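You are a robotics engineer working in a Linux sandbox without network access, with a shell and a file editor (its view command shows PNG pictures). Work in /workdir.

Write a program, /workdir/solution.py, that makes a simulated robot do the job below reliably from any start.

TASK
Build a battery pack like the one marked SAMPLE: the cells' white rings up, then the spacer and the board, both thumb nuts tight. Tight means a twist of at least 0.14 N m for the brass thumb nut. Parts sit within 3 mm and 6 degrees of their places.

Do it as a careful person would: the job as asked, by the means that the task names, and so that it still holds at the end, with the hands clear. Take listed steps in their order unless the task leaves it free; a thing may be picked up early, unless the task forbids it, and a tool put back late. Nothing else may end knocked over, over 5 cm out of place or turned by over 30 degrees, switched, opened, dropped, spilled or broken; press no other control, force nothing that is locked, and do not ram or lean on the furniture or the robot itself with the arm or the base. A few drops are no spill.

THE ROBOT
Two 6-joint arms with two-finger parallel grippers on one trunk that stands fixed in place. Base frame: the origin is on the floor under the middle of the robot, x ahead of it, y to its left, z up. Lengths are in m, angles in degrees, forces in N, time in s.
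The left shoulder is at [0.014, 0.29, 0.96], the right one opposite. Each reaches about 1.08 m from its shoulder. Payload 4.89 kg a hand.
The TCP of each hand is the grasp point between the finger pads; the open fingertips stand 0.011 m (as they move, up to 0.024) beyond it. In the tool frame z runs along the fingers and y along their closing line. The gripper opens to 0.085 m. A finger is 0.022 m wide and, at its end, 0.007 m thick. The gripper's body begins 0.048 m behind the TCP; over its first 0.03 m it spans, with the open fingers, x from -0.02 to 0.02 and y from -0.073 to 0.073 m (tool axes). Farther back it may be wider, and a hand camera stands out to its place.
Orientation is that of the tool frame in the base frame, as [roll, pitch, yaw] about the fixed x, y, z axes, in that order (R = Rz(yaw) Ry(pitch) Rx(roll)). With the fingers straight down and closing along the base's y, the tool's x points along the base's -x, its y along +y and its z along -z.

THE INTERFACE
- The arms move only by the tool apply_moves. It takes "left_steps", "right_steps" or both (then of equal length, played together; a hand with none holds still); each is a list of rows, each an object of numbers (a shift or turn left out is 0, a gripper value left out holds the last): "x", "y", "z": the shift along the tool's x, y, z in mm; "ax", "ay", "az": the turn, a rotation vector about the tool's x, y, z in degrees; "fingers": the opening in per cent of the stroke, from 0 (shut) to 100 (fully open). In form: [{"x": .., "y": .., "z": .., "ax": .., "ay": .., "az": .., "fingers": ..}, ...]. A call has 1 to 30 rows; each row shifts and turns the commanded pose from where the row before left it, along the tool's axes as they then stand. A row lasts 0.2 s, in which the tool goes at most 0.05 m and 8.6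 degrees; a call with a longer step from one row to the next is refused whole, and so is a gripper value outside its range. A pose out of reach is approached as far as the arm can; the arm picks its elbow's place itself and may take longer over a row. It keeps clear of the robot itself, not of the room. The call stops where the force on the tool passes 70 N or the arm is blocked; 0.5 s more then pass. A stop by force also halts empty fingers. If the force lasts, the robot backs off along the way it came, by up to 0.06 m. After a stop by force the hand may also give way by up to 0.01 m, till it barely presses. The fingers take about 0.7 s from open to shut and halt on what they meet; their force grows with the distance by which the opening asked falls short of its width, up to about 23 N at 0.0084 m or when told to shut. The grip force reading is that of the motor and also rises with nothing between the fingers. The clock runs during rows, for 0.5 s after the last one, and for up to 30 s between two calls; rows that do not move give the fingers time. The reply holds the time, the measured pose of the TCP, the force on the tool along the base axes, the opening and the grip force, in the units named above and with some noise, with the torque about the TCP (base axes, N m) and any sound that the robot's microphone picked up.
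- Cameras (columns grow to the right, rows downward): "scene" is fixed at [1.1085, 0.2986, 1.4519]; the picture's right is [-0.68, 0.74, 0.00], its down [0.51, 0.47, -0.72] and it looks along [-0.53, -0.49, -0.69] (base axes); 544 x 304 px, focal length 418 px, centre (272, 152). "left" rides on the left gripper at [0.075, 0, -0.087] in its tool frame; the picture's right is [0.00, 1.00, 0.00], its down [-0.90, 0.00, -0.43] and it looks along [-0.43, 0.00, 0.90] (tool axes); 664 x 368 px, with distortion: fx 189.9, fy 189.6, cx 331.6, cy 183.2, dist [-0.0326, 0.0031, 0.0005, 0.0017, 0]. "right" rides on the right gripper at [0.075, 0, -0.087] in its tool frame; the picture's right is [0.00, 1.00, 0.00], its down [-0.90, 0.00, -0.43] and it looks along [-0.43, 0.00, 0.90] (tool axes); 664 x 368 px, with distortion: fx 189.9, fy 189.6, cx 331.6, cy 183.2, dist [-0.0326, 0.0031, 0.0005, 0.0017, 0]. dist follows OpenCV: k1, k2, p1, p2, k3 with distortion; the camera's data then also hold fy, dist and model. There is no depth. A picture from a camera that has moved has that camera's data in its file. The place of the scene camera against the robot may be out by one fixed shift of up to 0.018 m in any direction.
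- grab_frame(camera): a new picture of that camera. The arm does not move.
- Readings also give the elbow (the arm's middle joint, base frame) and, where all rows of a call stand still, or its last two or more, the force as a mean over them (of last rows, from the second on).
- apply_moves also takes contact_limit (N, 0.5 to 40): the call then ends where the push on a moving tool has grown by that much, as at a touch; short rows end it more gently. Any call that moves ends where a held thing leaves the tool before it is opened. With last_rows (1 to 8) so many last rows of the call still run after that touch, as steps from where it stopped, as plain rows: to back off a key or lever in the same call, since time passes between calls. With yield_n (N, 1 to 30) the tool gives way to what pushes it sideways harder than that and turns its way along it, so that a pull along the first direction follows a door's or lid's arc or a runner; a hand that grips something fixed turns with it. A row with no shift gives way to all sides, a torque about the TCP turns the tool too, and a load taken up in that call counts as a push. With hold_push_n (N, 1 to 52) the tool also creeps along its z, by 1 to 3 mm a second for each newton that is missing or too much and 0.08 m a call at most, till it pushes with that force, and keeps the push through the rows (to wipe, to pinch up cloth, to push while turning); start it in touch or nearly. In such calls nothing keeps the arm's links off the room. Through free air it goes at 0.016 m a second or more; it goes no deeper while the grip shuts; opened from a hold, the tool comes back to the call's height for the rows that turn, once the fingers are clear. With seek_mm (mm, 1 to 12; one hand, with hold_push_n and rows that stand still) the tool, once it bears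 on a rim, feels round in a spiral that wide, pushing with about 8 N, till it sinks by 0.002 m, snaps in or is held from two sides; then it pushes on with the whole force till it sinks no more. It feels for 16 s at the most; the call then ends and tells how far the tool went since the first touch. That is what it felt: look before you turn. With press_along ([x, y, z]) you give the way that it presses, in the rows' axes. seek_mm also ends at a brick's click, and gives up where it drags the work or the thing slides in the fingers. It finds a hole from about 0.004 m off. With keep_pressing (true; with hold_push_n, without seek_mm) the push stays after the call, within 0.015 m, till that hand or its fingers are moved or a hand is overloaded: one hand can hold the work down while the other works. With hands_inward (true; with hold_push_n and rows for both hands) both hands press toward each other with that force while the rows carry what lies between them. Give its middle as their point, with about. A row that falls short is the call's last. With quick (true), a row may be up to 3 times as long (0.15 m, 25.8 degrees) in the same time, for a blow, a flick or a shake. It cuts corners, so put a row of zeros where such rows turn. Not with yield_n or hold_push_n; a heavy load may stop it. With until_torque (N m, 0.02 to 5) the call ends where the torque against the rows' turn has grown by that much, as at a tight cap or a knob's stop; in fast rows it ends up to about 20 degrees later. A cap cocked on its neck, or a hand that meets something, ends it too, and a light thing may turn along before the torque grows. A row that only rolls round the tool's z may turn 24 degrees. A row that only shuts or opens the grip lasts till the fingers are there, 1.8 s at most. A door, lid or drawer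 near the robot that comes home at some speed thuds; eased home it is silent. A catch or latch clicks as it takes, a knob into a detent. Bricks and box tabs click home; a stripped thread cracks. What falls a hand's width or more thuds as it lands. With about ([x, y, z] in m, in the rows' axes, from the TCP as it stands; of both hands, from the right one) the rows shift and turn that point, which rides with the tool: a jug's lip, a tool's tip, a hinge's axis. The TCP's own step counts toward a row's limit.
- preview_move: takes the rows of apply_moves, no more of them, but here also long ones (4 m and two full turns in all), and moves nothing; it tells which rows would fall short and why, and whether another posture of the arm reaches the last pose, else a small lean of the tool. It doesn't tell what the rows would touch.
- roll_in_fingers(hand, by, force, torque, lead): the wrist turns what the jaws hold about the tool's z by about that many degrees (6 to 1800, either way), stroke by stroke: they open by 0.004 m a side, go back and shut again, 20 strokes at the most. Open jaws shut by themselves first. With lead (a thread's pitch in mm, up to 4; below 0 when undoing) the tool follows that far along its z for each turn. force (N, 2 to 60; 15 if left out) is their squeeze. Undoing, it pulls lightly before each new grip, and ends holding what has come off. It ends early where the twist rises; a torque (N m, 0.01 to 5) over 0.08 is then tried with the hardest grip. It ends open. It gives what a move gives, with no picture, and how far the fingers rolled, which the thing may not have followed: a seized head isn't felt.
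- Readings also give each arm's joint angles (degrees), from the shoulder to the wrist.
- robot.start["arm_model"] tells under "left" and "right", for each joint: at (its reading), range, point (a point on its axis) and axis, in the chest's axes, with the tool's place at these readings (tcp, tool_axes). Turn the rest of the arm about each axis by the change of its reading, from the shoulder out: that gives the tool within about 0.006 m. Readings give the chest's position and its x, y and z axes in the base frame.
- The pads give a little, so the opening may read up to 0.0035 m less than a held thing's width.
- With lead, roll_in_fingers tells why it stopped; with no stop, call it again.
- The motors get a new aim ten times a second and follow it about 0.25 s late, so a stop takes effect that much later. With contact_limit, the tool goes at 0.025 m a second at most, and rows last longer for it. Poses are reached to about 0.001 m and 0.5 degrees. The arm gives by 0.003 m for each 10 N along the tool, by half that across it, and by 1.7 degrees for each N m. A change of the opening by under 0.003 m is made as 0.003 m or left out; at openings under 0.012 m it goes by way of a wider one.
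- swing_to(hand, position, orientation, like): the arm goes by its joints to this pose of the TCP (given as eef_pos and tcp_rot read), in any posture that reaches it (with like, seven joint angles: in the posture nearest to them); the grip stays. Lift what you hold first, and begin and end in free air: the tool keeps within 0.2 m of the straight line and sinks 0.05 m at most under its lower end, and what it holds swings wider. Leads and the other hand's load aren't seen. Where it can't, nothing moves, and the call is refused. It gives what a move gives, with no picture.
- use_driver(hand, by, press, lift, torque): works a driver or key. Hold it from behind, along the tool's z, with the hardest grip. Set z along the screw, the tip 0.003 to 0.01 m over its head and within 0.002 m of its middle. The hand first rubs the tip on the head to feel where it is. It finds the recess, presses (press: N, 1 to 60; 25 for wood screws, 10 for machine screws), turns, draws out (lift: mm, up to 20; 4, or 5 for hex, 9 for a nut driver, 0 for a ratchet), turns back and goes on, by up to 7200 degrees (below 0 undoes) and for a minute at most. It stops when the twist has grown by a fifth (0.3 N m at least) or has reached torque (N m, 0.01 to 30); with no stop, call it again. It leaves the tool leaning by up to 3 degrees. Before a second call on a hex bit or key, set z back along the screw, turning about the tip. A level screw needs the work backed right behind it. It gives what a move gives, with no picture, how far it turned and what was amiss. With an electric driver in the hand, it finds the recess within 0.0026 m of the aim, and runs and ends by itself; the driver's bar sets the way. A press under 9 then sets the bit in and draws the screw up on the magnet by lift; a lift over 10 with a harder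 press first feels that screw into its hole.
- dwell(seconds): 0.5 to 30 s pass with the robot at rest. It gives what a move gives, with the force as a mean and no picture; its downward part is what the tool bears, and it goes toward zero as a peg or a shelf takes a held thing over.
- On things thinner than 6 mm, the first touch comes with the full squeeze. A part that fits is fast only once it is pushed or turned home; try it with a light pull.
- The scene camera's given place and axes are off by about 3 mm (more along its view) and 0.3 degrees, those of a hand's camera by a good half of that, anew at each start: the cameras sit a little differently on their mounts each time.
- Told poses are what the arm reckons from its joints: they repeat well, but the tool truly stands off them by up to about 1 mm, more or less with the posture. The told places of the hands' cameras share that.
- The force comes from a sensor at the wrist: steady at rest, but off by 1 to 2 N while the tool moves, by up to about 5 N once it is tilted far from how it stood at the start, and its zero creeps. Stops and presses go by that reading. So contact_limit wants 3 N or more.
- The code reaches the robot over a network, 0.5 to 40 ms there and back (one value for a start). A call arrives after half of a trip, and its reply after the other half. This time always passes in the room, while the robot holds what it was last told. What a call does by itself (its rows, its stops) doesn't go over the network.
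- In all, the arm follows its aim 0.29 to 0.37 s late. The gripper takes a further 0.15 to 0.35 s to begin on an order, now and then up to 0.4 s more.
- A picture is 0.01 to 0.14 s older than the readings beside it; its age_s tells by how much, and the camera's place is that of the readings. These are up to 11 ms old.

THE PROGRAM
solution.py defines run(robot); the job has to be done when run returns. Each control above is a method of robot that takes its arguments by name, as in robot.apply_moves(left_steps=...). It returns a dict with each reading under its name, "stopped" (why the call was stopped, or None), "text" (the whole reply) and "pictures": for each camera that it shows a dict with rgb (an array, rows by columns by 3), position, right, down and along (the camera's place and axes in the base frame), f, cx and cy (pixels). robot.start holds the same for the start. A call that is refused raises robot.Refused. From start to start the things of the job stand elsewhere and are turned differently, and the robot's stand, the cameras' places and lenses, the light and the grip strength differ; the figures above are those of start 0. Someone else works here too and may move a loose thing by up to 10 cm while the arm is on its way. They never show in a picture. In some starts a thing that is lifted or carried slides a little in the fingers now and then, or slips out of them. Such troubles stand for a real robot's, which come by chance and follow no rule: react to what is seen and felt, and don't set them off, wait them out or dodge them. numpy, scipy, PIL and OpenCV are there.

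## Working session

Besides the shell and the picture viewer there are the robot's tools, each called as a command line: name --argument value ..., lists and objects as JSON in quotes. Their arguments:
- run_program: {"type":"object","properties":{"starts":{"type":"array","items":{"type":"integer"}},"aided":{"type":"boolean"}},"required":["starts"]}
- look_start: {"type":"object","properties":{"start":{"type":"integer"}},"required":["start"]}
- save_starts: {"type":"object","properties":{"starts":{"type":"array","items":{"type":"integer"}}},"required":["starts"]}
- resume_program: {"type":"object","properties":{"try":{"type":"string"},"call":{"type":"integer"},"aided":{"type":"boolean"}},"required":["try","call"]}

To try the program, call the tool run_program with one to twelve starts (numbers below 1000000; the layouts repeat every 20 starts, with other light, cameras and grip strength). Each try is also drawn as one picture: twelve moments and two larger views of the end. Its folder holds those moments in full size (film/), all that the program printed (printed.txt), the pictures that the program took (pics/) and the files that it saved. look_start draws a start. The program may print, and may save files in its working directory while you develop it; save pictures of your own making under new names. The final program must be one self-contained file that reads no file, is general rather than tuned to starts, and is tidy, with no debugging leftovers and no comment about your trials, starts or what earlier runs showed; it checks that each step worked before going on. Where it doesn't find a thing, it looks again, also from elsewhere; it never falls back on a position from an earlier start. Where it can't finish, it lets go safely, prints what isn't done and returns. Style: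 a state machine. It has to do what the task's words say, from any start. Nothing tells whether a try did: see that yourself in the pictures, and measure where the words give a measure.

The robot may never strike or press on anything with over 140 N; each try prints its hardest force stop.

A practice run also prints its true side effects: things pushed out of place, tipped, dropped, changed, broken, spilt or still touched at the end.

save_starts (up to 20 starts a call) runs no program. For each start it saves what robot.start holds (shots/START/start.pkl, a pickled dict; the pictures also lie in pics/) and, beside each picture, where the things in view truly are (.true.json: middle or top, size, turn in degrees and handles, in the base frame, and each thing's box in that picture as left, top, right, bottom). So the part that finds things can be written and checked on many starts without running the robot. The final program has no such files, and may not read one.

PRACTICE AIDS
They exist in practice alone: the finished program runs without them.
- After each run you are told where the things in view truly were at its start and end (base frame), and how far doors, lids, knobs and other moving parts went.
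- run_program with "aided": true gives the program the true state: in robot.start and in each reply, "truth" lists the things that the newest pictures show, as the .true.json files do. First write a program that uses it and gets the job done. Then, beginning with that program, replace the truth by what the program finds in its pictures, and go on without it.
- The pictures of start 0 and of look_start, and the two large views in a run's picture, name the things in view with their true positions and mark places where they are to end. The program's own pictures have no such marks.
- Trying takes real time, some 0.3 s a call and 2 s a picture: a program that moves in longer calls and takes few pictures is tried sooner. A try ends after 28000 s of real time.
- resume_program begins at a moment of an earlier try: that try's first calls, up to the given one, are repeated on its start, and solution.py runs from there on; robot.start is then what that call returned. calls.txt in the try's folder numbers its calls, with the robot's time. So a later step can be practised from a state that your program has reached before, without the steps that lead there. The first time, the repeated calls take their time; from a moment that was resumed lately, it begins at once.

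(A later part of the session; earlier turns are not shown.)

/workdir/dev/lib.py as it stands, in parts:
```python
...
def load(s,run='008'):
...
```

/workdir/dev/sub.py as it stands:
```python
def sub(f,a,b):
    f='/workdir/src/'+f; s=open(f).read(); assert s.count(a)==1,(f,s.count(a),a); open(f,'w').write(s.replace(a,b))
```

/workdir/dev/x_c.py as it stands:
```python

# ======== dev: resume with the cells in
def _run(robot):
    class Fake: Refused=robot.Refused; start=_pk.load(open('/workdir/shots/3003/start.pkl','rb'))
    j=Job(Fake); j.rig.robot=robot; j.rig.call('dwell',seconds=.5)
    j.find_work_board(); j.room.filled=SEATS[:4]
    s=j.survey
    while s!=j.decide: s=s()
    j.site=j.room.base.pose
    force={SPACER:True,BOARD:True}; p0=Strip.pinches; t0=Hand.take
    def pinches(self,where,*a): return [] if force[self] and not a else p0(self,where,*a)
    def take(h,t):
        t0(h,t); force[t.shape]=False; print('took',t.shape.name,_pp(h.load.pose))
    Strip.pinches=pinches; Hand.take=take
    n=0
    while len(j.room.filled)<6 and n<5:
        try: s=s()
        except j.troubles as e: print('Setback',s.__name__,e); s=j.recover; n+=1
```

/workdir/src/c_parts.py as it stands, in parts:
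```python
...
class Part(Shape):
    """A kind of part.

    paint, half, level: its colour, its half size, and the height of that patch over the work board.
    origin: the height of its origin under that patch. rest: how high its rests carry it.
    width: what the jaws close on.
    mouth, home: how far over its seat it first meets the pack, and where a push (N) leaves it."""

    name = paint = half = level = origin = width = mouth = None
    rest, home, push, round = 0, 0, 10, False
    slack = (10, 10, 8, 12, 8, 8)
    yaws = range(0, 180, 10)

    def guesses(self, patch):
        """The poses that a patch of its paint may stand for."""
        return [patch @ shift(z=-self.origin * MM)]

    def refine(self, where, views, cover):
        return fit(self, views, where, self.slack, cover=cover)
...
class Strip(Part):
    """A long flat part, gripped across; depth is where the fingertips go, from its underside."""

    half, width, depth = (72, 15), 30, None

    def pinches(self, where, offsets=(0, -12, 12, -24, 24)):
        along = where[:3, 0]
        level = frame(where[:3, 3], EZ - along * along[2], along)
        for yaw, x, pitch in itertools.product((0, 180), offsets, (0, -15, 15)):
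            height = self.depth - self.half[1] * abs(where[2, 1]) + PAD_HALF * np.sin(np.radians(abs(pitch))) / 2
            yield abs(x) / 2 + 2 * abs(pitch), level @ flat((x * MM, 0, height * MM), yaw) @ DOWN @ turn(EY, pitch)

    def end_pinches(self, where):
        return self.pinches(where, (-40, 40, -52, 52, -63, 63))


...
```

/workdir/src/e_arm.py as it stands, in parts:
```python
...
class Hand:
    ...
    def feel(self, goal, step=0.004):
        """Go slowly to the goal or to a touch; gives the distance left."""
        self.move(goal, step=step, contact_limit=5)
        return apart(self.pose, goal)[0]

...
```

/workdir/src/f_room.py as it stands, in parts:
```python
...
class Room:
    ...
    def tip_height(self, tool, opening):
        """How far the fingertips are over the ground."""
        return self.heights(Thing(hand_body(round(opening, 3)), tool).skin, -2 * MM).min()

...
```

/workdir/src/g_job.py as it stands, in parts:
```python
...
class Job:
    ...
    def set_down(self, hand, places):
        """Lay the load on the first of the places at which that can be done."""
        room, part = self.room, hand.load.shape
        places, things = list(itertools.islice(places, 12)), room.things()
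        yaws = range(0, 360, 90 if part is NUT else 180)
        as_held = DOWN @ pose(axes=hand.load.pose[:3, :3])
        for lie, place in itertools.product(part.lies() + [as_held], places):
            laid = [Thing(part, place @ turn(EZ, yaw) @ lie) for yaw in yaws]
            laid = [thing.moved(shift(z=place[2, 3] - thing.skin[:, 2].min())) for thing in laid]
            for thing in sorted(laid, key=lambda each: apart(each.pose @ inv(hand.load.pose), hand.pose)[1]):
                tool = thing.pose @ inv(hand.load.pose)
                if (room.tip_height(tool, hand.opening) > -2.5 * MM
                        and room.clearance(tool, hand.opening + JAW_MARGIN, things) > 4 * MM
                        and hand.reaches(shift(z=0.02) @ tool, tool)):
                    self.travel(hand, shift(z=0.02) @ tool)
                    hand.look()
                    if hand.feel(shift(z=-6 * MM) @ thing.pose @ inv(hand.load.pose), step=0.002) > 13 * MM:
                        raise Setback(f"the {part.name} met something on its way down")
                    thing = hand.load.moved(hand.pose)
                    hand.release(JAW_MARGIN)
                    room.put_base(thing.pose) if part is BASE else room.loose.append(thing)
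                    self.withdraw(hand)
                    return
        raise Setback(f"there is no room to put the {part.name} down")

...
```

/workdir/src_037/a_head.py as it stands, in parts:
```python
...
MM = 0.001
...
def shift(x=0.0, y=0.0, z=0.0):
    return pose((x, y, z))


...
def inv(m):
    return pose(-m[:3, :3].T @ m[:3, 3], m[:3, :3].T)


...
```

```bash
cd /workdir && cp final_037.py solution.py && ls runs/039_start3003 && cut -c1-220 runs/039_start3003/log.txt | grep -v "search\|inhand" | sed -n 20,130p
```

```text
calls.txt
film
film.png
log.txt
pics
printed.txt
solution.py
views.pkl
  base True [779.3, -28.8, 746.5] rpy [-0.0, 0.0, 90.1] d [-1.2, 2.2, 10.3, -0.0, -0.0, 1.2] share 1.00/276
== fetch_part t=622.3 cpu=31 mem=170 call=43
  look #15 right [-1, 38, 80, 117, 90, -1]
  look #16 right [3, 33, 88, 121, 90, 3]
  examine spacer [715.9, -246.6, 747.8] rpy [-0.3, 0.3, 89.5] moved [0.4, 0.0, -1.4] best [(0.94, 0)]
  look #17 right [9, 29, 95, 124, 90, -81]
  look #18 right [3, 33, 88, 121, 90, -86]
  examine spacer [716.0, -246.8, 747.9] rpy [-1.4, 0.5, 89.3] moved [0.1, -0.2, 0.1] best [(0.95, 1)]
  feel right left [0.0, 0.1, 0.3, -0.3, 0.2, -0.1] F [0.0, 0.1, 0.9] 
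  feel right left [0.0, -0.3, -0.8, 0.0, -0.4, -0.1] F [0.1, 0.0, 1.2] 
  take right spacer w=0.0299 held [-51.9, 0.0, 25.5] rpy [180.0, -0.4, 180.0] tool [715.7, -298.6, 773.5] rpy [-180.0, -0.1, -90.6]
!! took spacer [-51.9, 0.0, 25.5] rpy [180.0, -0.4, 180.0]
  look #19 right [-1, 37, 94, 131, 90, -90] spacer held [-52.2, 0.2, 25.8] rpy [180.0, 0.4, -180.0] d [0.4, 0.2, -0.3, -0.0, -0.8, -0.0]
== put_back t=661.5 cpu=34 mem=170 call=63
  look #20 right [1, 50, 70, 120, 91, -89] spacer held [-52.1, 0.2, 25.7] rpy [179.9, 0.3, -180.0] d [-0.1, -0.0, 0.1, -0.0, 0.1, -0.0]
  feel right left [-0.9, 0.1, -5.9, -0.0, -0.1, -0.3] F [-0.4, 0.4, 2.1] STOP
== fetch_part t=671.4 cpu=35 mem=170 call=69
  look #21 right [9, 42, 73, 114, 90, -81]
  look #22 right [4, 46, 64, 110, 90, -86]
  examine spacer [823.0, -227.5, 747.5] rpy [-1.0, 0.5, 90.3] moved [0.4, -0.2, -0.2] best [(0.96, 1)]
  feel right left [-0.2, -0.6, -0.7, -0.0, -0.2, 0.0] F [0.1, 0.3, 1.2] 
  feel right left [0.3, 0.4, 0.7, 0.1, 0.3, 0.0] F [0.2, -0.1, 1.1] 
  take right spacer w=0.0299 held [-0.3, 0.0, 24.4] rpy [180.0, 0.3, 180.0] tool [822.4, -227.5, 771.9] rpy [180.0, -0.8, -89.7]
!! took spacer [-0.3, 0.0, 24.4] rpy [180.0, 0.3, 180.0]
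  look #23 right [5, 51, 67, 119, 91, -86] spacer held [-0.7, 0.1, 24.5] rpy [-180.0, 1.0, -179.9] d [0.4, 0.1, -0.1, 0.0, -0.7, -0.1]
== seat_part t=695.3 cpu=36 mem=170 call=88
  look #24 right [22, 39, 75, 113, 91, -68] spacer held [-0.7, 0.2, 24.6] rpy [180.0, 1.1, -179.9] d [0.0, 0.0, -0.1, -0.0, -0.0, -0.0]
  base True [779.9, -28.8, 746.2] rpy [-0.0, -0.0, 89.8] d [-0.1, -0.6, -0.2, 0.0, -0.0, -0.3] share 1.00/144
  look #25 right [19, 52, 55, 107, 91, -70] spacer held [-0.7, 0.2, 24.6] rpy [180.0, 1.0, -179.9] d [0.0, 0.0, -0.0, -0.0, 0.1, -0.0]
  base True [779.3, -28.9, 747.5] rpy [0.0, 0.0, 89.8] d [-0.1, 0.6, 1.3, 0.0, 0.0, 0.0] share 1.00/238
  feel right left [0.4, 0.0, -1.2, -0.1, -0.2, 0.1] F [0.1, -0.1, 0.8] 
  press (10, 3) {} moved [-0.2, -0.0, 1.6, 0.2, -0.0, 0.0] F [0.6, -0.1, 9.7] None
  look #26 right [21, 42, 74, 127, 94, 21]
  base True [780.1, -28.9, 746.4] rpy [-0.0, -0.0, 89.6] d [0.0, -0.9, -1.2, -0.0, -0.0, -0.2] share 1.00/105
  gauge ['spacer'] [0.2] shares [(1.0, 131)]
== fetch_part t=721.8 cpu=38 mem=170 call=104
  look #27 right [2, 43, 70, 114, 90, 2]
  look #28 right [6, 38, 79, 117, 90, 6]
  examine board [753.3, -208.3, 757.7] rpy [0.2, 0.1, 89.6] moved [0.5, 0.0, -0.3] best [(1.0, 0)]
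  look #29 right [12, 34, 86, 120, 90, -78]
  look #30 right [6, 38, 79, 117, 90, -83]
  examine board [753.4, -208.2, 757.0] rpy [0.9, 0.0, 89.5] moved [0.1, 0.0, -0.8] best [(0.98, 1)]
  feel right left [-0.2, -0.4, -0.3, -0.2, -0.3, 0.1] F [-0.1, 0.1, 0.8] 
  feel right left [0.2, 0.2, 1.3, -0.0, 0.2, 0.1] F [-0.1, -0.2, 0.9] 
  take right board w=0.0299 held [-40.2, 0.0, 19.5] rpy [180.0, 0.2, 180.0] tool [752.8, -248.4, 776.6] rpy [-180.0, -0.2, -90.1]
!! took board [-40.2, 0.0, 19.5] rpy [180.0, 0.2, 180.0]
  look #31 right [3, 42, 84, 126, 90, -87] board held [-40.6, 0.1, 19.6] rpy [180.0, 0.4, -179.8] d [0.4, 0.1, -0.1, -0.0, -0.2, -0.2]
== put_back t=752.6 cpu=40 mem=170 call=129
!! Setback put_back there is no room to put the board down
== recover t=752.6 cpu=41 mem=170 call=129
== survey t=756.4 cpu=41 mem=170 call=131
  look #32 left [13, 26, 81, 116, 92, 13]
  look #33 right [10, 24, 84, 118, 92, 10] board held [-40.9, 0.1, 20.1] rpy [180.0, 0.2, -179.9] d [0.2, 0.0, -0.5, 0.0, 0.2, 0.0]
  base True [779.6, -29.0, 747.3] rpy [-0.0, 0.0, 89.7] d [-0.2, 0.6, 0.9, 0.0, 0.0, 0.2] share 1.00/213
== put_back t=768.9 cpu=49 mem=176 call=139
!! Setback put_back there is no room to put the board down
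== recover t=768.9 cpu=50 mem=176 call=139
== survey t=779.1 cpu=50 mem=176 call=141
  look #34 left [13, 26, 81, 117, 92, 13]
  ~~ heard: thud
!! Setback survey the board has left the right hand
== recover t=788.8 cpu=50 mem=176 call=147
== survey t=791.7 cpu=50 mem=176 call=150
  look #35 left [13, 26, 81, 117, 92, 13]
  look #36 right [10, 24, 84, 118, 92, 10]
  base True [779.8, -29.5, 747.0] rpy [0.0, 0.0, 89.7] d [-0.5, -0.2, -0.3, 0.0, 0.0, -0.0] share 1.00/213
== fetch_part t=802.5 cpu=59 mem=177 call=158
  look #37 right [-9, 39, 78, 116, 90, -11]
  look #38 right [-5, 33, 89, 121, 90, -7]
  examine board [737.2, -350.4, 738.7] rpy [-0.2, 0.1, 2.7] moved [4.2, -5.3, -11.7] best [(1.0, 0)]
  feel right left [0.3, 0.3, -0.2, -0.1, 0.2, 0.2] F [0.1, -0.4, 0.5] 
  feel right left [0.5, 0.4, -2.6, -0.2, 0.3, -0.2] F [-0.5, -0.5, 1.3] STOP
  take right board w=0.0268 held [-0.3, 0.0, 26.7] rpy [180.0, 0.2, 180.0] tool [737.0, -350.0, 765.4] rpy [-180.0, -0.3, -177.5]
!! took board [-0.3, 0.0, 26.7] rpy [180.0, 0.2, 180.0]
  look #39 right [-6, 40, 91, 130, 90, -8] board held [-0.8, -1.2, 26.2] rpy [-180.0, 0.5, 179.9] d [0.5, -1.2, 0.5, 0.0, -0.3, 0.1]
== seat_part t=835.7 cpu=61 mem=177 call=177
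  look #40 right [22, 38, 76, 114, 91, -68] board held [-0.8, -1.2, 26.3] rpy [-180.0, 0.5, 179.9] d [-0.0, 0.0, -0.1, 0.0, -0.0, 0.0]
  base True [780.1, -28.8, 746.3] rpy [-0.0, 0.0, 89.4] d [0.7, -0.3, -0.7, -0.0, -0.0, -0.3] share 1.00/109
  look #41 right [19, 52, 55, 107, 90, -70] board held [-0.6, -1.2, 25.9] rpy [-180.0, 0.1, 179.9] d [-0.1, 0.0, 0.4, -0.0, 0.4, -0.0]
  base True [779.7, -29.0, 747.1] rpy [0.0, -0.0, 89.5] d [-0.3, 0.4, 0.7, 0.0, -0.0, 0.1] share 1.00/224
  feel right left [-0.1, 0.1, -0.4, -0.2, 0.1, -0.1] F [0.6, -0.7, 3.1] 
  press (6, 3) {} moved [0.1, -0.0, 0.1, 0.1, 0.0, -0.2] F [0.6, -0.4, 5.4] None
  look #42 right [21, 42, 74, 127, 95, 21]
  base True [780.5, -28.7, 746.3] rpy [-0.0, -0.0, 89.5] d [0.4, -0.8, -0.8, -0.0, -0.0, -0.0] share 0.99/103
  gauge ['board'] [0.8] shares [(0.99, 231)]
```

```bash
cd /workdir && python3 - <<'E'
exec(open('/workdir/dev/sub.py').read())
sub('c_parts.py','''    width: what the jaws close on.
''','''    width: what the jaws close on. fall: how far over the ground it may be let go, if the fingertips touch first.
''')
sub('c_parts.py','''    rest, home, push, round = 0, 0, 10, False
''','''    rest, home, push, fall, round = 0, 0, 10, 2.5, False
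''')
sub('c_parts.py','''    half, width, depth = (72, 15), 30, None
''','''    half, width, fall, depth = (72, 15), 30, 7, None
''')
sub('g_job.py','''                if (room.tip_height(tool, hand.opening) > -2.5 * MM
''','''                if (room.tip_height(tool, hand.opening) > -part.fall * MM
''')
sub('g_job.py','''                    if hand.feel(shift(z=-6 * MM) @ thing.pose @ inv(hand.load.pose), step=0.002) > 13 * MM:
''','''                    left = hand.feel(shift(z=-6 * MM) @ thing.pose @ inv(hand.load.pose), step=0.002)
                    if left > (10.5 + part.fall) * MM:
''')
E
dev/build.sh '[a-g]' dev/t_log.py dev/x_c.py; cat src/b_shapes.py | sed -n 1,170p
```

```text
built 1943
# ---------------------------------------------------------------- shapes

class Prism:
    """An upright box or cylinder in a part's frame, given in mm; tint is the colour that sets it off."""

    def __init__(self, x, y, half, z0, z1, tint=None, corner=0.0, bores=()):
        self.at = np.array([x, y]) * MM
        self.round = np.isscalar(half)
        self.half = np.ones(2) * half * MM
        self.z = np.array([z0, z1]) * MM
        self.tint, self.corner, self.bores = tint, corner * MM, bores

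    def span(self, eye, rays):
        """Where the rays enter and leave the prism; they miss it where they leave before they enter."""
        rays = np.where(np.abs(rays) < 1e-9, 1e-9, rays)
        low = np.r_[self.at - self.half, self.z[0]]
        high = np.r_[self.at + self.half, self.z[1]]
        a, b = (low - eye) / rays, (high - eye) / rays
        enter, leave = np.minimum(a, b).max(-1), np.maximum(a, b).min(-1)
        if self.round:
            off, run = eye[:2] - self.at, rays[..., :2]
            square = (run ** 2).sum(-1)
            middle = -(run @ off) / square
            chord = middle ** 2 - (off @ off - self.half[0] ** 2) / square
            root = np.sign(chord) * np.sqrt(np.abs(chord))
            enter, leave = np.maximum(enter, middle - root), np.minimum(leave, middle + root)
        return enter, leave

    def first_hit(self, eye, rays):
        enter, leave = self.span(eye, rays)
        start = enter
        for bore in self.bores:
            a, b = bore.span(eye, rays)
            start = np.where((a <= enter + 1e-6) & (b > enter), b + 1e-6, start)
        return np.where((start < leave) & (leave > 0), start, np.inf)

    def distance(self, points):
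        """How far the points are outside the prism; below zero inside it."""
        off = np.abs(points[:, :2] - self.at)
        if self.round:
            side = np.linalg.norm(off, axis=1) - self.half[0]
        else:
            side = np.linalg.norm(np.maximum(off - self.half, 0), axis=1) + np.minimum((off - self.half).max(1), 0)
        up = np.maximum(self.z[0] - points[:, 2], points[:, 2] - self.z[1])
        return np.hypot(np.maximum(side, 0), np.maximum(up, 0)) + np.minimum(np.maximum(side, up), 0)

    def skin(self, pitch):
        """Points all over the prism's surface."""
        low, high = np.r_[self.at - self.half, self.z[0]], np.r_[self.at + self.half, self.z[1]]
        ticks = [np.linspace(a, b, int(np.ceil((b - a) / pitch)) + 1) for a, b in zip(low, high)]
        points = np.stack(np.meshgrid(*ticks), -1).reshape(-1, 3)
        points = points[(np.isclose(points, low) | np.isclose(points, high)).any(1)]
        if self.round:
            off = points[:, :2] - self.at
            points[:, :2] = self.at + off / np.maximum(np.linalg.norm(off, axis=1, keepdims=True) / self.half[0], 1)
        return points

    def outline(self, pitch):
        """Points and outward normals around the cross-section."""
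        if self.round:
            a = np.linspace(0, 2 * np.pi, max(16, int(2 * np.pi * self.half[0] / pitch)), endpoint=False)
            normals = np.column_stack([np.cos(a), np.sin(a)])
            return self.at + normals * self.half[0], normals
        points, normals = [], []
        for n in np.array([[1., 0], [-1, 0], [0, 1], [0, -1]]):
            side = np.abs(n[::-1])
            reach = side @ self.half - self.corner - 1.5 * MM
            s = np.linspace(-reach, reach, max(3, int(2 * reach / pitch)))
            points.append(self.at + n * self.half + np.outer(s, side))
            normals.append(np.tile(n, (len(s), 1)))
        return np.vstack(points), np.vstack(normals)

    def edges(self, eye, pitch, heights=None):
        """Points, tangents and outward directions of the edges that may bound the prism, seen from eye."""
        xy, n = self.outline(pitch)
        found = [(np.c_[xy, np.full(len(xy), z)], np.c_[-n[:, 1], n[:, 0], 0 * n[:, 0]], np.c_[n, 0 * n[:, 0]])
                 for z in (self.z if heights is None else heights)]
        off = eye[:2] - self.at
        if heights is None and self.round and np.linalg.norm(off) > 1.5 * self.half[0]:
            zs = np.arange(self.z[0] + 1.5 * MM, self.z[1] - 1.4 * MM, pitch)
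            for side in (1, -1):
                a = np.arctan2(off[1], off[0]) + side * np.arccos(self.half[0] / np.linalg.norm(off))
                out = np.array([np.cos(a), np.sin(a), 0])
                found.append((np.r_[self.at, 0] + out * self.half[0] + np.outer(zs, EZ),
                              np.tile(EZ, (len(zs), 1)), np.tile(out, (len(zs), 1))))
        return [np.vstack(column) for column in zip(*found)]


class Shape:
    """Solid prisms, and marks that the camera can tell on them: flat patches, or the upper edges of bands."""

    def __init__(self, solids, marks=(), pitch=2.0):
        self.solids, self.marks, self.pitch = solids, marks, pitch * MM
        low = np.min([np.r_[s.at - s.half, s.z[0]] for s in solids], axis=0) / MM
        high = np.max([np.r_[s.at + s.half, s.z[1]] for s in solids], axis=0) / MM
        self.hull = Prism(*(low + high)[:2] / 2, (high - low)[:2] / 2, low[2], high[2])

    @cached_property
    def skin(self):
        return np.vstack([solid.skin(4 * MM) for solid in self.solids])

    def distance(self, points):
        return np.min([solid.distance(points) for solid in self.solids], axis=0)

    def first_hit(self, eye, rays):
        hits = self.hull.first_hit(eye, rays)
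        near = np.isfinite(hits)
        hits[near] = np.min([solid.first_hit(eye, rays[near]) for solid in self.solids], axis=0)
        return hits

    def contour(self, eye, pixel):
        """The outline and the marks' borders seen from eye: points, outward directions and tints."""
        found = []
        for prism in self.solids:
            if prism.tint is None:
                continue
            for source in [prism] + [bore for bore in prism.bores if bore.tint]:
                points, tangents, _ = source.edges(eye, self.pitch, None if source is prism else prism.z)
                rays = points - eye
                across = unit(np.cross(rays, tangents))
                step = across * np.linalg.norm(rays, axis=1, keepdims=True) * pixel
                free = [np.isinf(self.first_hit(eye, rays + step * k)) for k in (0.1, 2, -0.1, -2)]
                ahead, behind = free[0] & free[1] & ~free[2], free[2] & free[3] & ~free[0]
                keep = ahead | behind
                found.append((points[keep], np.where(ahead[:, None], across, -across)[keep], source.tint))
        for mark in self.marks:
            points, tangents, out = mark.edges(eye, self.pitch * 0.7, mark.z[1:])
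            band = mark.z[0] < mark.z[1]
            out = np.tile(EZ, (len(out), 1)) if band else out
            rays = points - eye
            across = unit(np.cross(rays, tangents))
            facing = (across * out).sum(1)
            across *= np.sign(facing)[:, None]
            near = 1 - 1.5 * MM / np.linalg.norm(rays, axis=1)
            keep = np.abs(facing) > 0.3
            for k in (-1.2 * MM, 0, 1.2 * MM):
                keep &= self.first_hit(eye, rays + out * k) > near
            found.append((points[keep], across[keep], mark.tint))
        return (np.vstack([f[0] for f in found]), np.vstack([f[1] for f in found]),
                np.concatenate([[TINT_NAMES.index(f[2])] * len(f[0]) for f in found]).astype(int))


class Thing:
    """A shape at a pose."""

    def __init__(self, shape, where):
        self.shape, self.pose, self.at = shape, where, where[:3, 3]

    @cached_property
    def skin(self):
        return carry(self.pose, self.shape.skin)

    @property
    def middle(self):
        return carry(self.pose, np.r_[self.shape.hull.at, self.shape.hull.z.mean()])

    def moved(self, by):
        return Thing(self.shape, by @ self.pose)

    def hides(self, eye, points, beyond=1.0):
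        """Which rays from eye meet the thing before they have gone that share of the way to the points."""
        back = inv(self.pose)
        return self.shape.first_hit(carry(back, eye), (points - eye) @ back[:3, :3].T) < beyond

    def gap(self, others, enough=0.04):
        """The distance to the nearest of the other things, or enough if that is less."""
        points = carry(inv(self.pose), np.vstack([np.zeros((0, 3))] + [other.skin for other in others]))
        return self.shape.distance(points[self.shape.hull.distance(points) < enough]).min(initial=enough)
```

resume_program --try "037_start3003" --call 342 --aided false

```text
start 3003: the program ran to its end; ended at 822 s after 184 calls; force stops 0; side effects: none; picture: runs/040_start3003/film.png
truly, at the start (base frame, m): pack base middle [0.879, -0.016, 0.788], turned 123.0 degrees; pack cell middle [0.718, 0.243, 0.761], turned 90.0 degrees; pack cell middle [0.718, 0.193, 0.761], turned 90.0 degrees; pack cell middle [0.718, 0.143, 0.761], turned 90.0 degrees; pack cell middle [0.718, 0.093, 0.761], turned 90.0 degrees; cell spacer middle [0.681, -0.238, 0.768], turned 75.0 degrees; protection board middle [0.753, -0.208, 0.762], turned -90.0 degrees; brass thumb nut middle [0.68, 0.317, 0.746], turned 34.0 degrees; brass thumb nut middle [0.617, 0.118, 0.746], turned 109.0 degrees; sample battery pack middle [0.828, 0.182, 0.79], turned -90.0 degrees; pack work board middle [0.753, -0.018, 0.749], turned -90.0 degrees
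truly, at the end (base frame, m): pack base middle [0.779, -0.028, 0.79], turned 90.0 degrees; pack cell middle [0.779, -0.064, 0.786], turned -80.0 degrees; pack cell middle [0.779, -0.04, 0.786], turned -100.0 degrees; pack cell middle [0.779, -0.017, 0.786], turned -97.0 degrees; pack cell middle [0.78, 0.008, 0.786], turned -84.0 degrees; cell spacer middle [0.779, -0.028, 0.807], turned 90.0 degrees; protection board middle [0.78, -0.029, 0.823], turned -90.0 degrees; brass thumb nut middle [0.68, 0.317, 0.746], turned 34.0 degrees; brass thumb nut middle [0.617, 0.118, 0.746], turned 109.0 degrees; pack work board middle [0.753, -0.018, 0.749], turned -90.0 degrees; sample battery pack middle [0.828, 0.182, 0.79], turned -90.0 degrees
took spacer [-52.3, 0.0, 23.4] rpy [180.0, 0.2, 180.0]
took spacer [0.1, 0.0, 25.1] rpy [180.0, -0.1, 180.0]
took board [-40.5, 0.0, 21.5] rpy [180.0, 0.1, 180.0]
took board [-0.1, 0.0, 25.1] rpy [180.0, -0.1, 180.0]
```

```bash
cd /workdir && python3 - <<'E'
exec(open('/workdir/dev/sub.py').read())
sub('g_job.py','''                    left = hand.feel(shift(z=-6 * MM) @ thing.pose @ inv(hand.load.pose), step=0.002)
                    if left > (10.5 + part.fall) * MM:
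''','''                    short = hand.feel(shift(z=-6 * MM) @ thing.pose @ inv(hand.load.pose), step=0.002)
                    if short > (10.5 + part.fall) * MM:
''')
E
dev/build.sh '[a-g]'; awk 'length>120 {print FILENAME": "FNR": "$0}' solution.py; grep -n "dev\b\|_pk\|open(\|truth" solution.py; cp solution.py final_041.py; rm -rf src_041; cp -r src src_041; diff final_037.py solution.py
```

```text
built 1864
299c299
<     width: what the jaws close on.
---
>     width: what the jaws close on. fall: how far over the ground it may be let go, if the fingertips touch first.
303c303
<     rest, home, push, round = 0, 0, 10, False
---
>     rest, home, push, fall, round = 0, 0, 10, 2.5, False
321a322,325
>     def end_pinches(self, where):
>         """Ways to grip it that only serve to get it out of a tight spot."""
>         return []
> 
352c356
<     half, width, depth = (72, 15), 30, None
---
>     half, width, fall, depth = (72, 15), 30, 7, None
354c358
<     def pinches(self, where):
---
>     def pinches(self, where, offsets=(0, -12, 12, -24, 24)):
357c361
<         for yaw, x, pitch in itertools.product((0, 180), (0, -12, 12, -24, 24), (0, -15, 15)):
---
>         for yaw, x, pitch in itertools.product((0, 180), offsets, (0, -15, 15)):
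360a365,367
>     def end_pinches(self, where):
>         return self.pinches(where, (-40, 40, -52, 52, -63, 63))
> 
1199c1206
<     def grip_for(self, hand, thing, things):
---
>     def grip_for(self, hand, thing, things, by_end=False):
1203c1210
<         for cost, pinch in part.pinches(thing.pose):
---
>         for cost, pinch in part.end_pinches(thing.pose) if by_end else part.pinches(thing.pose):
1457,1458c1464,1465
<         for hand in hands:
<             tool = self.room.grip_for(hand, thing, others)
---
>         for by_end, hand in itertools.product((False, True), hands):
>             tool = self.room.grip_for(hand, thing, others, by_end)
1502c1509
<                 if (room.tip_height(tool, hand.opening) > -2.5 * MM
---
>                 if (room.tip_height(tool, hand.opening) > -part.fall * MM
1507c1514,1515
<                     if hand.feel(shift(z=-6 * MM) @ thing.pose @ inv(hand.load.pose), step=0.002) > 13 * MM:
---
>                     short = hand.feel(shift(z=-6 * MM) @ thing.pose @ inv(hand.load.pose), step=0.002)
>                     if short > (10.5 + part.fall) * MM:
1662a1671
>         """Pick up the next part; if it is hemmed in, clear away what is beside it, or draw it out by its end."""
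1682c1691,1692
<         raise Setback(f"no hand can get at the {part.name}")
---
>         self.pick_up((first, first.other), things[0])
>         return self.put_back
```

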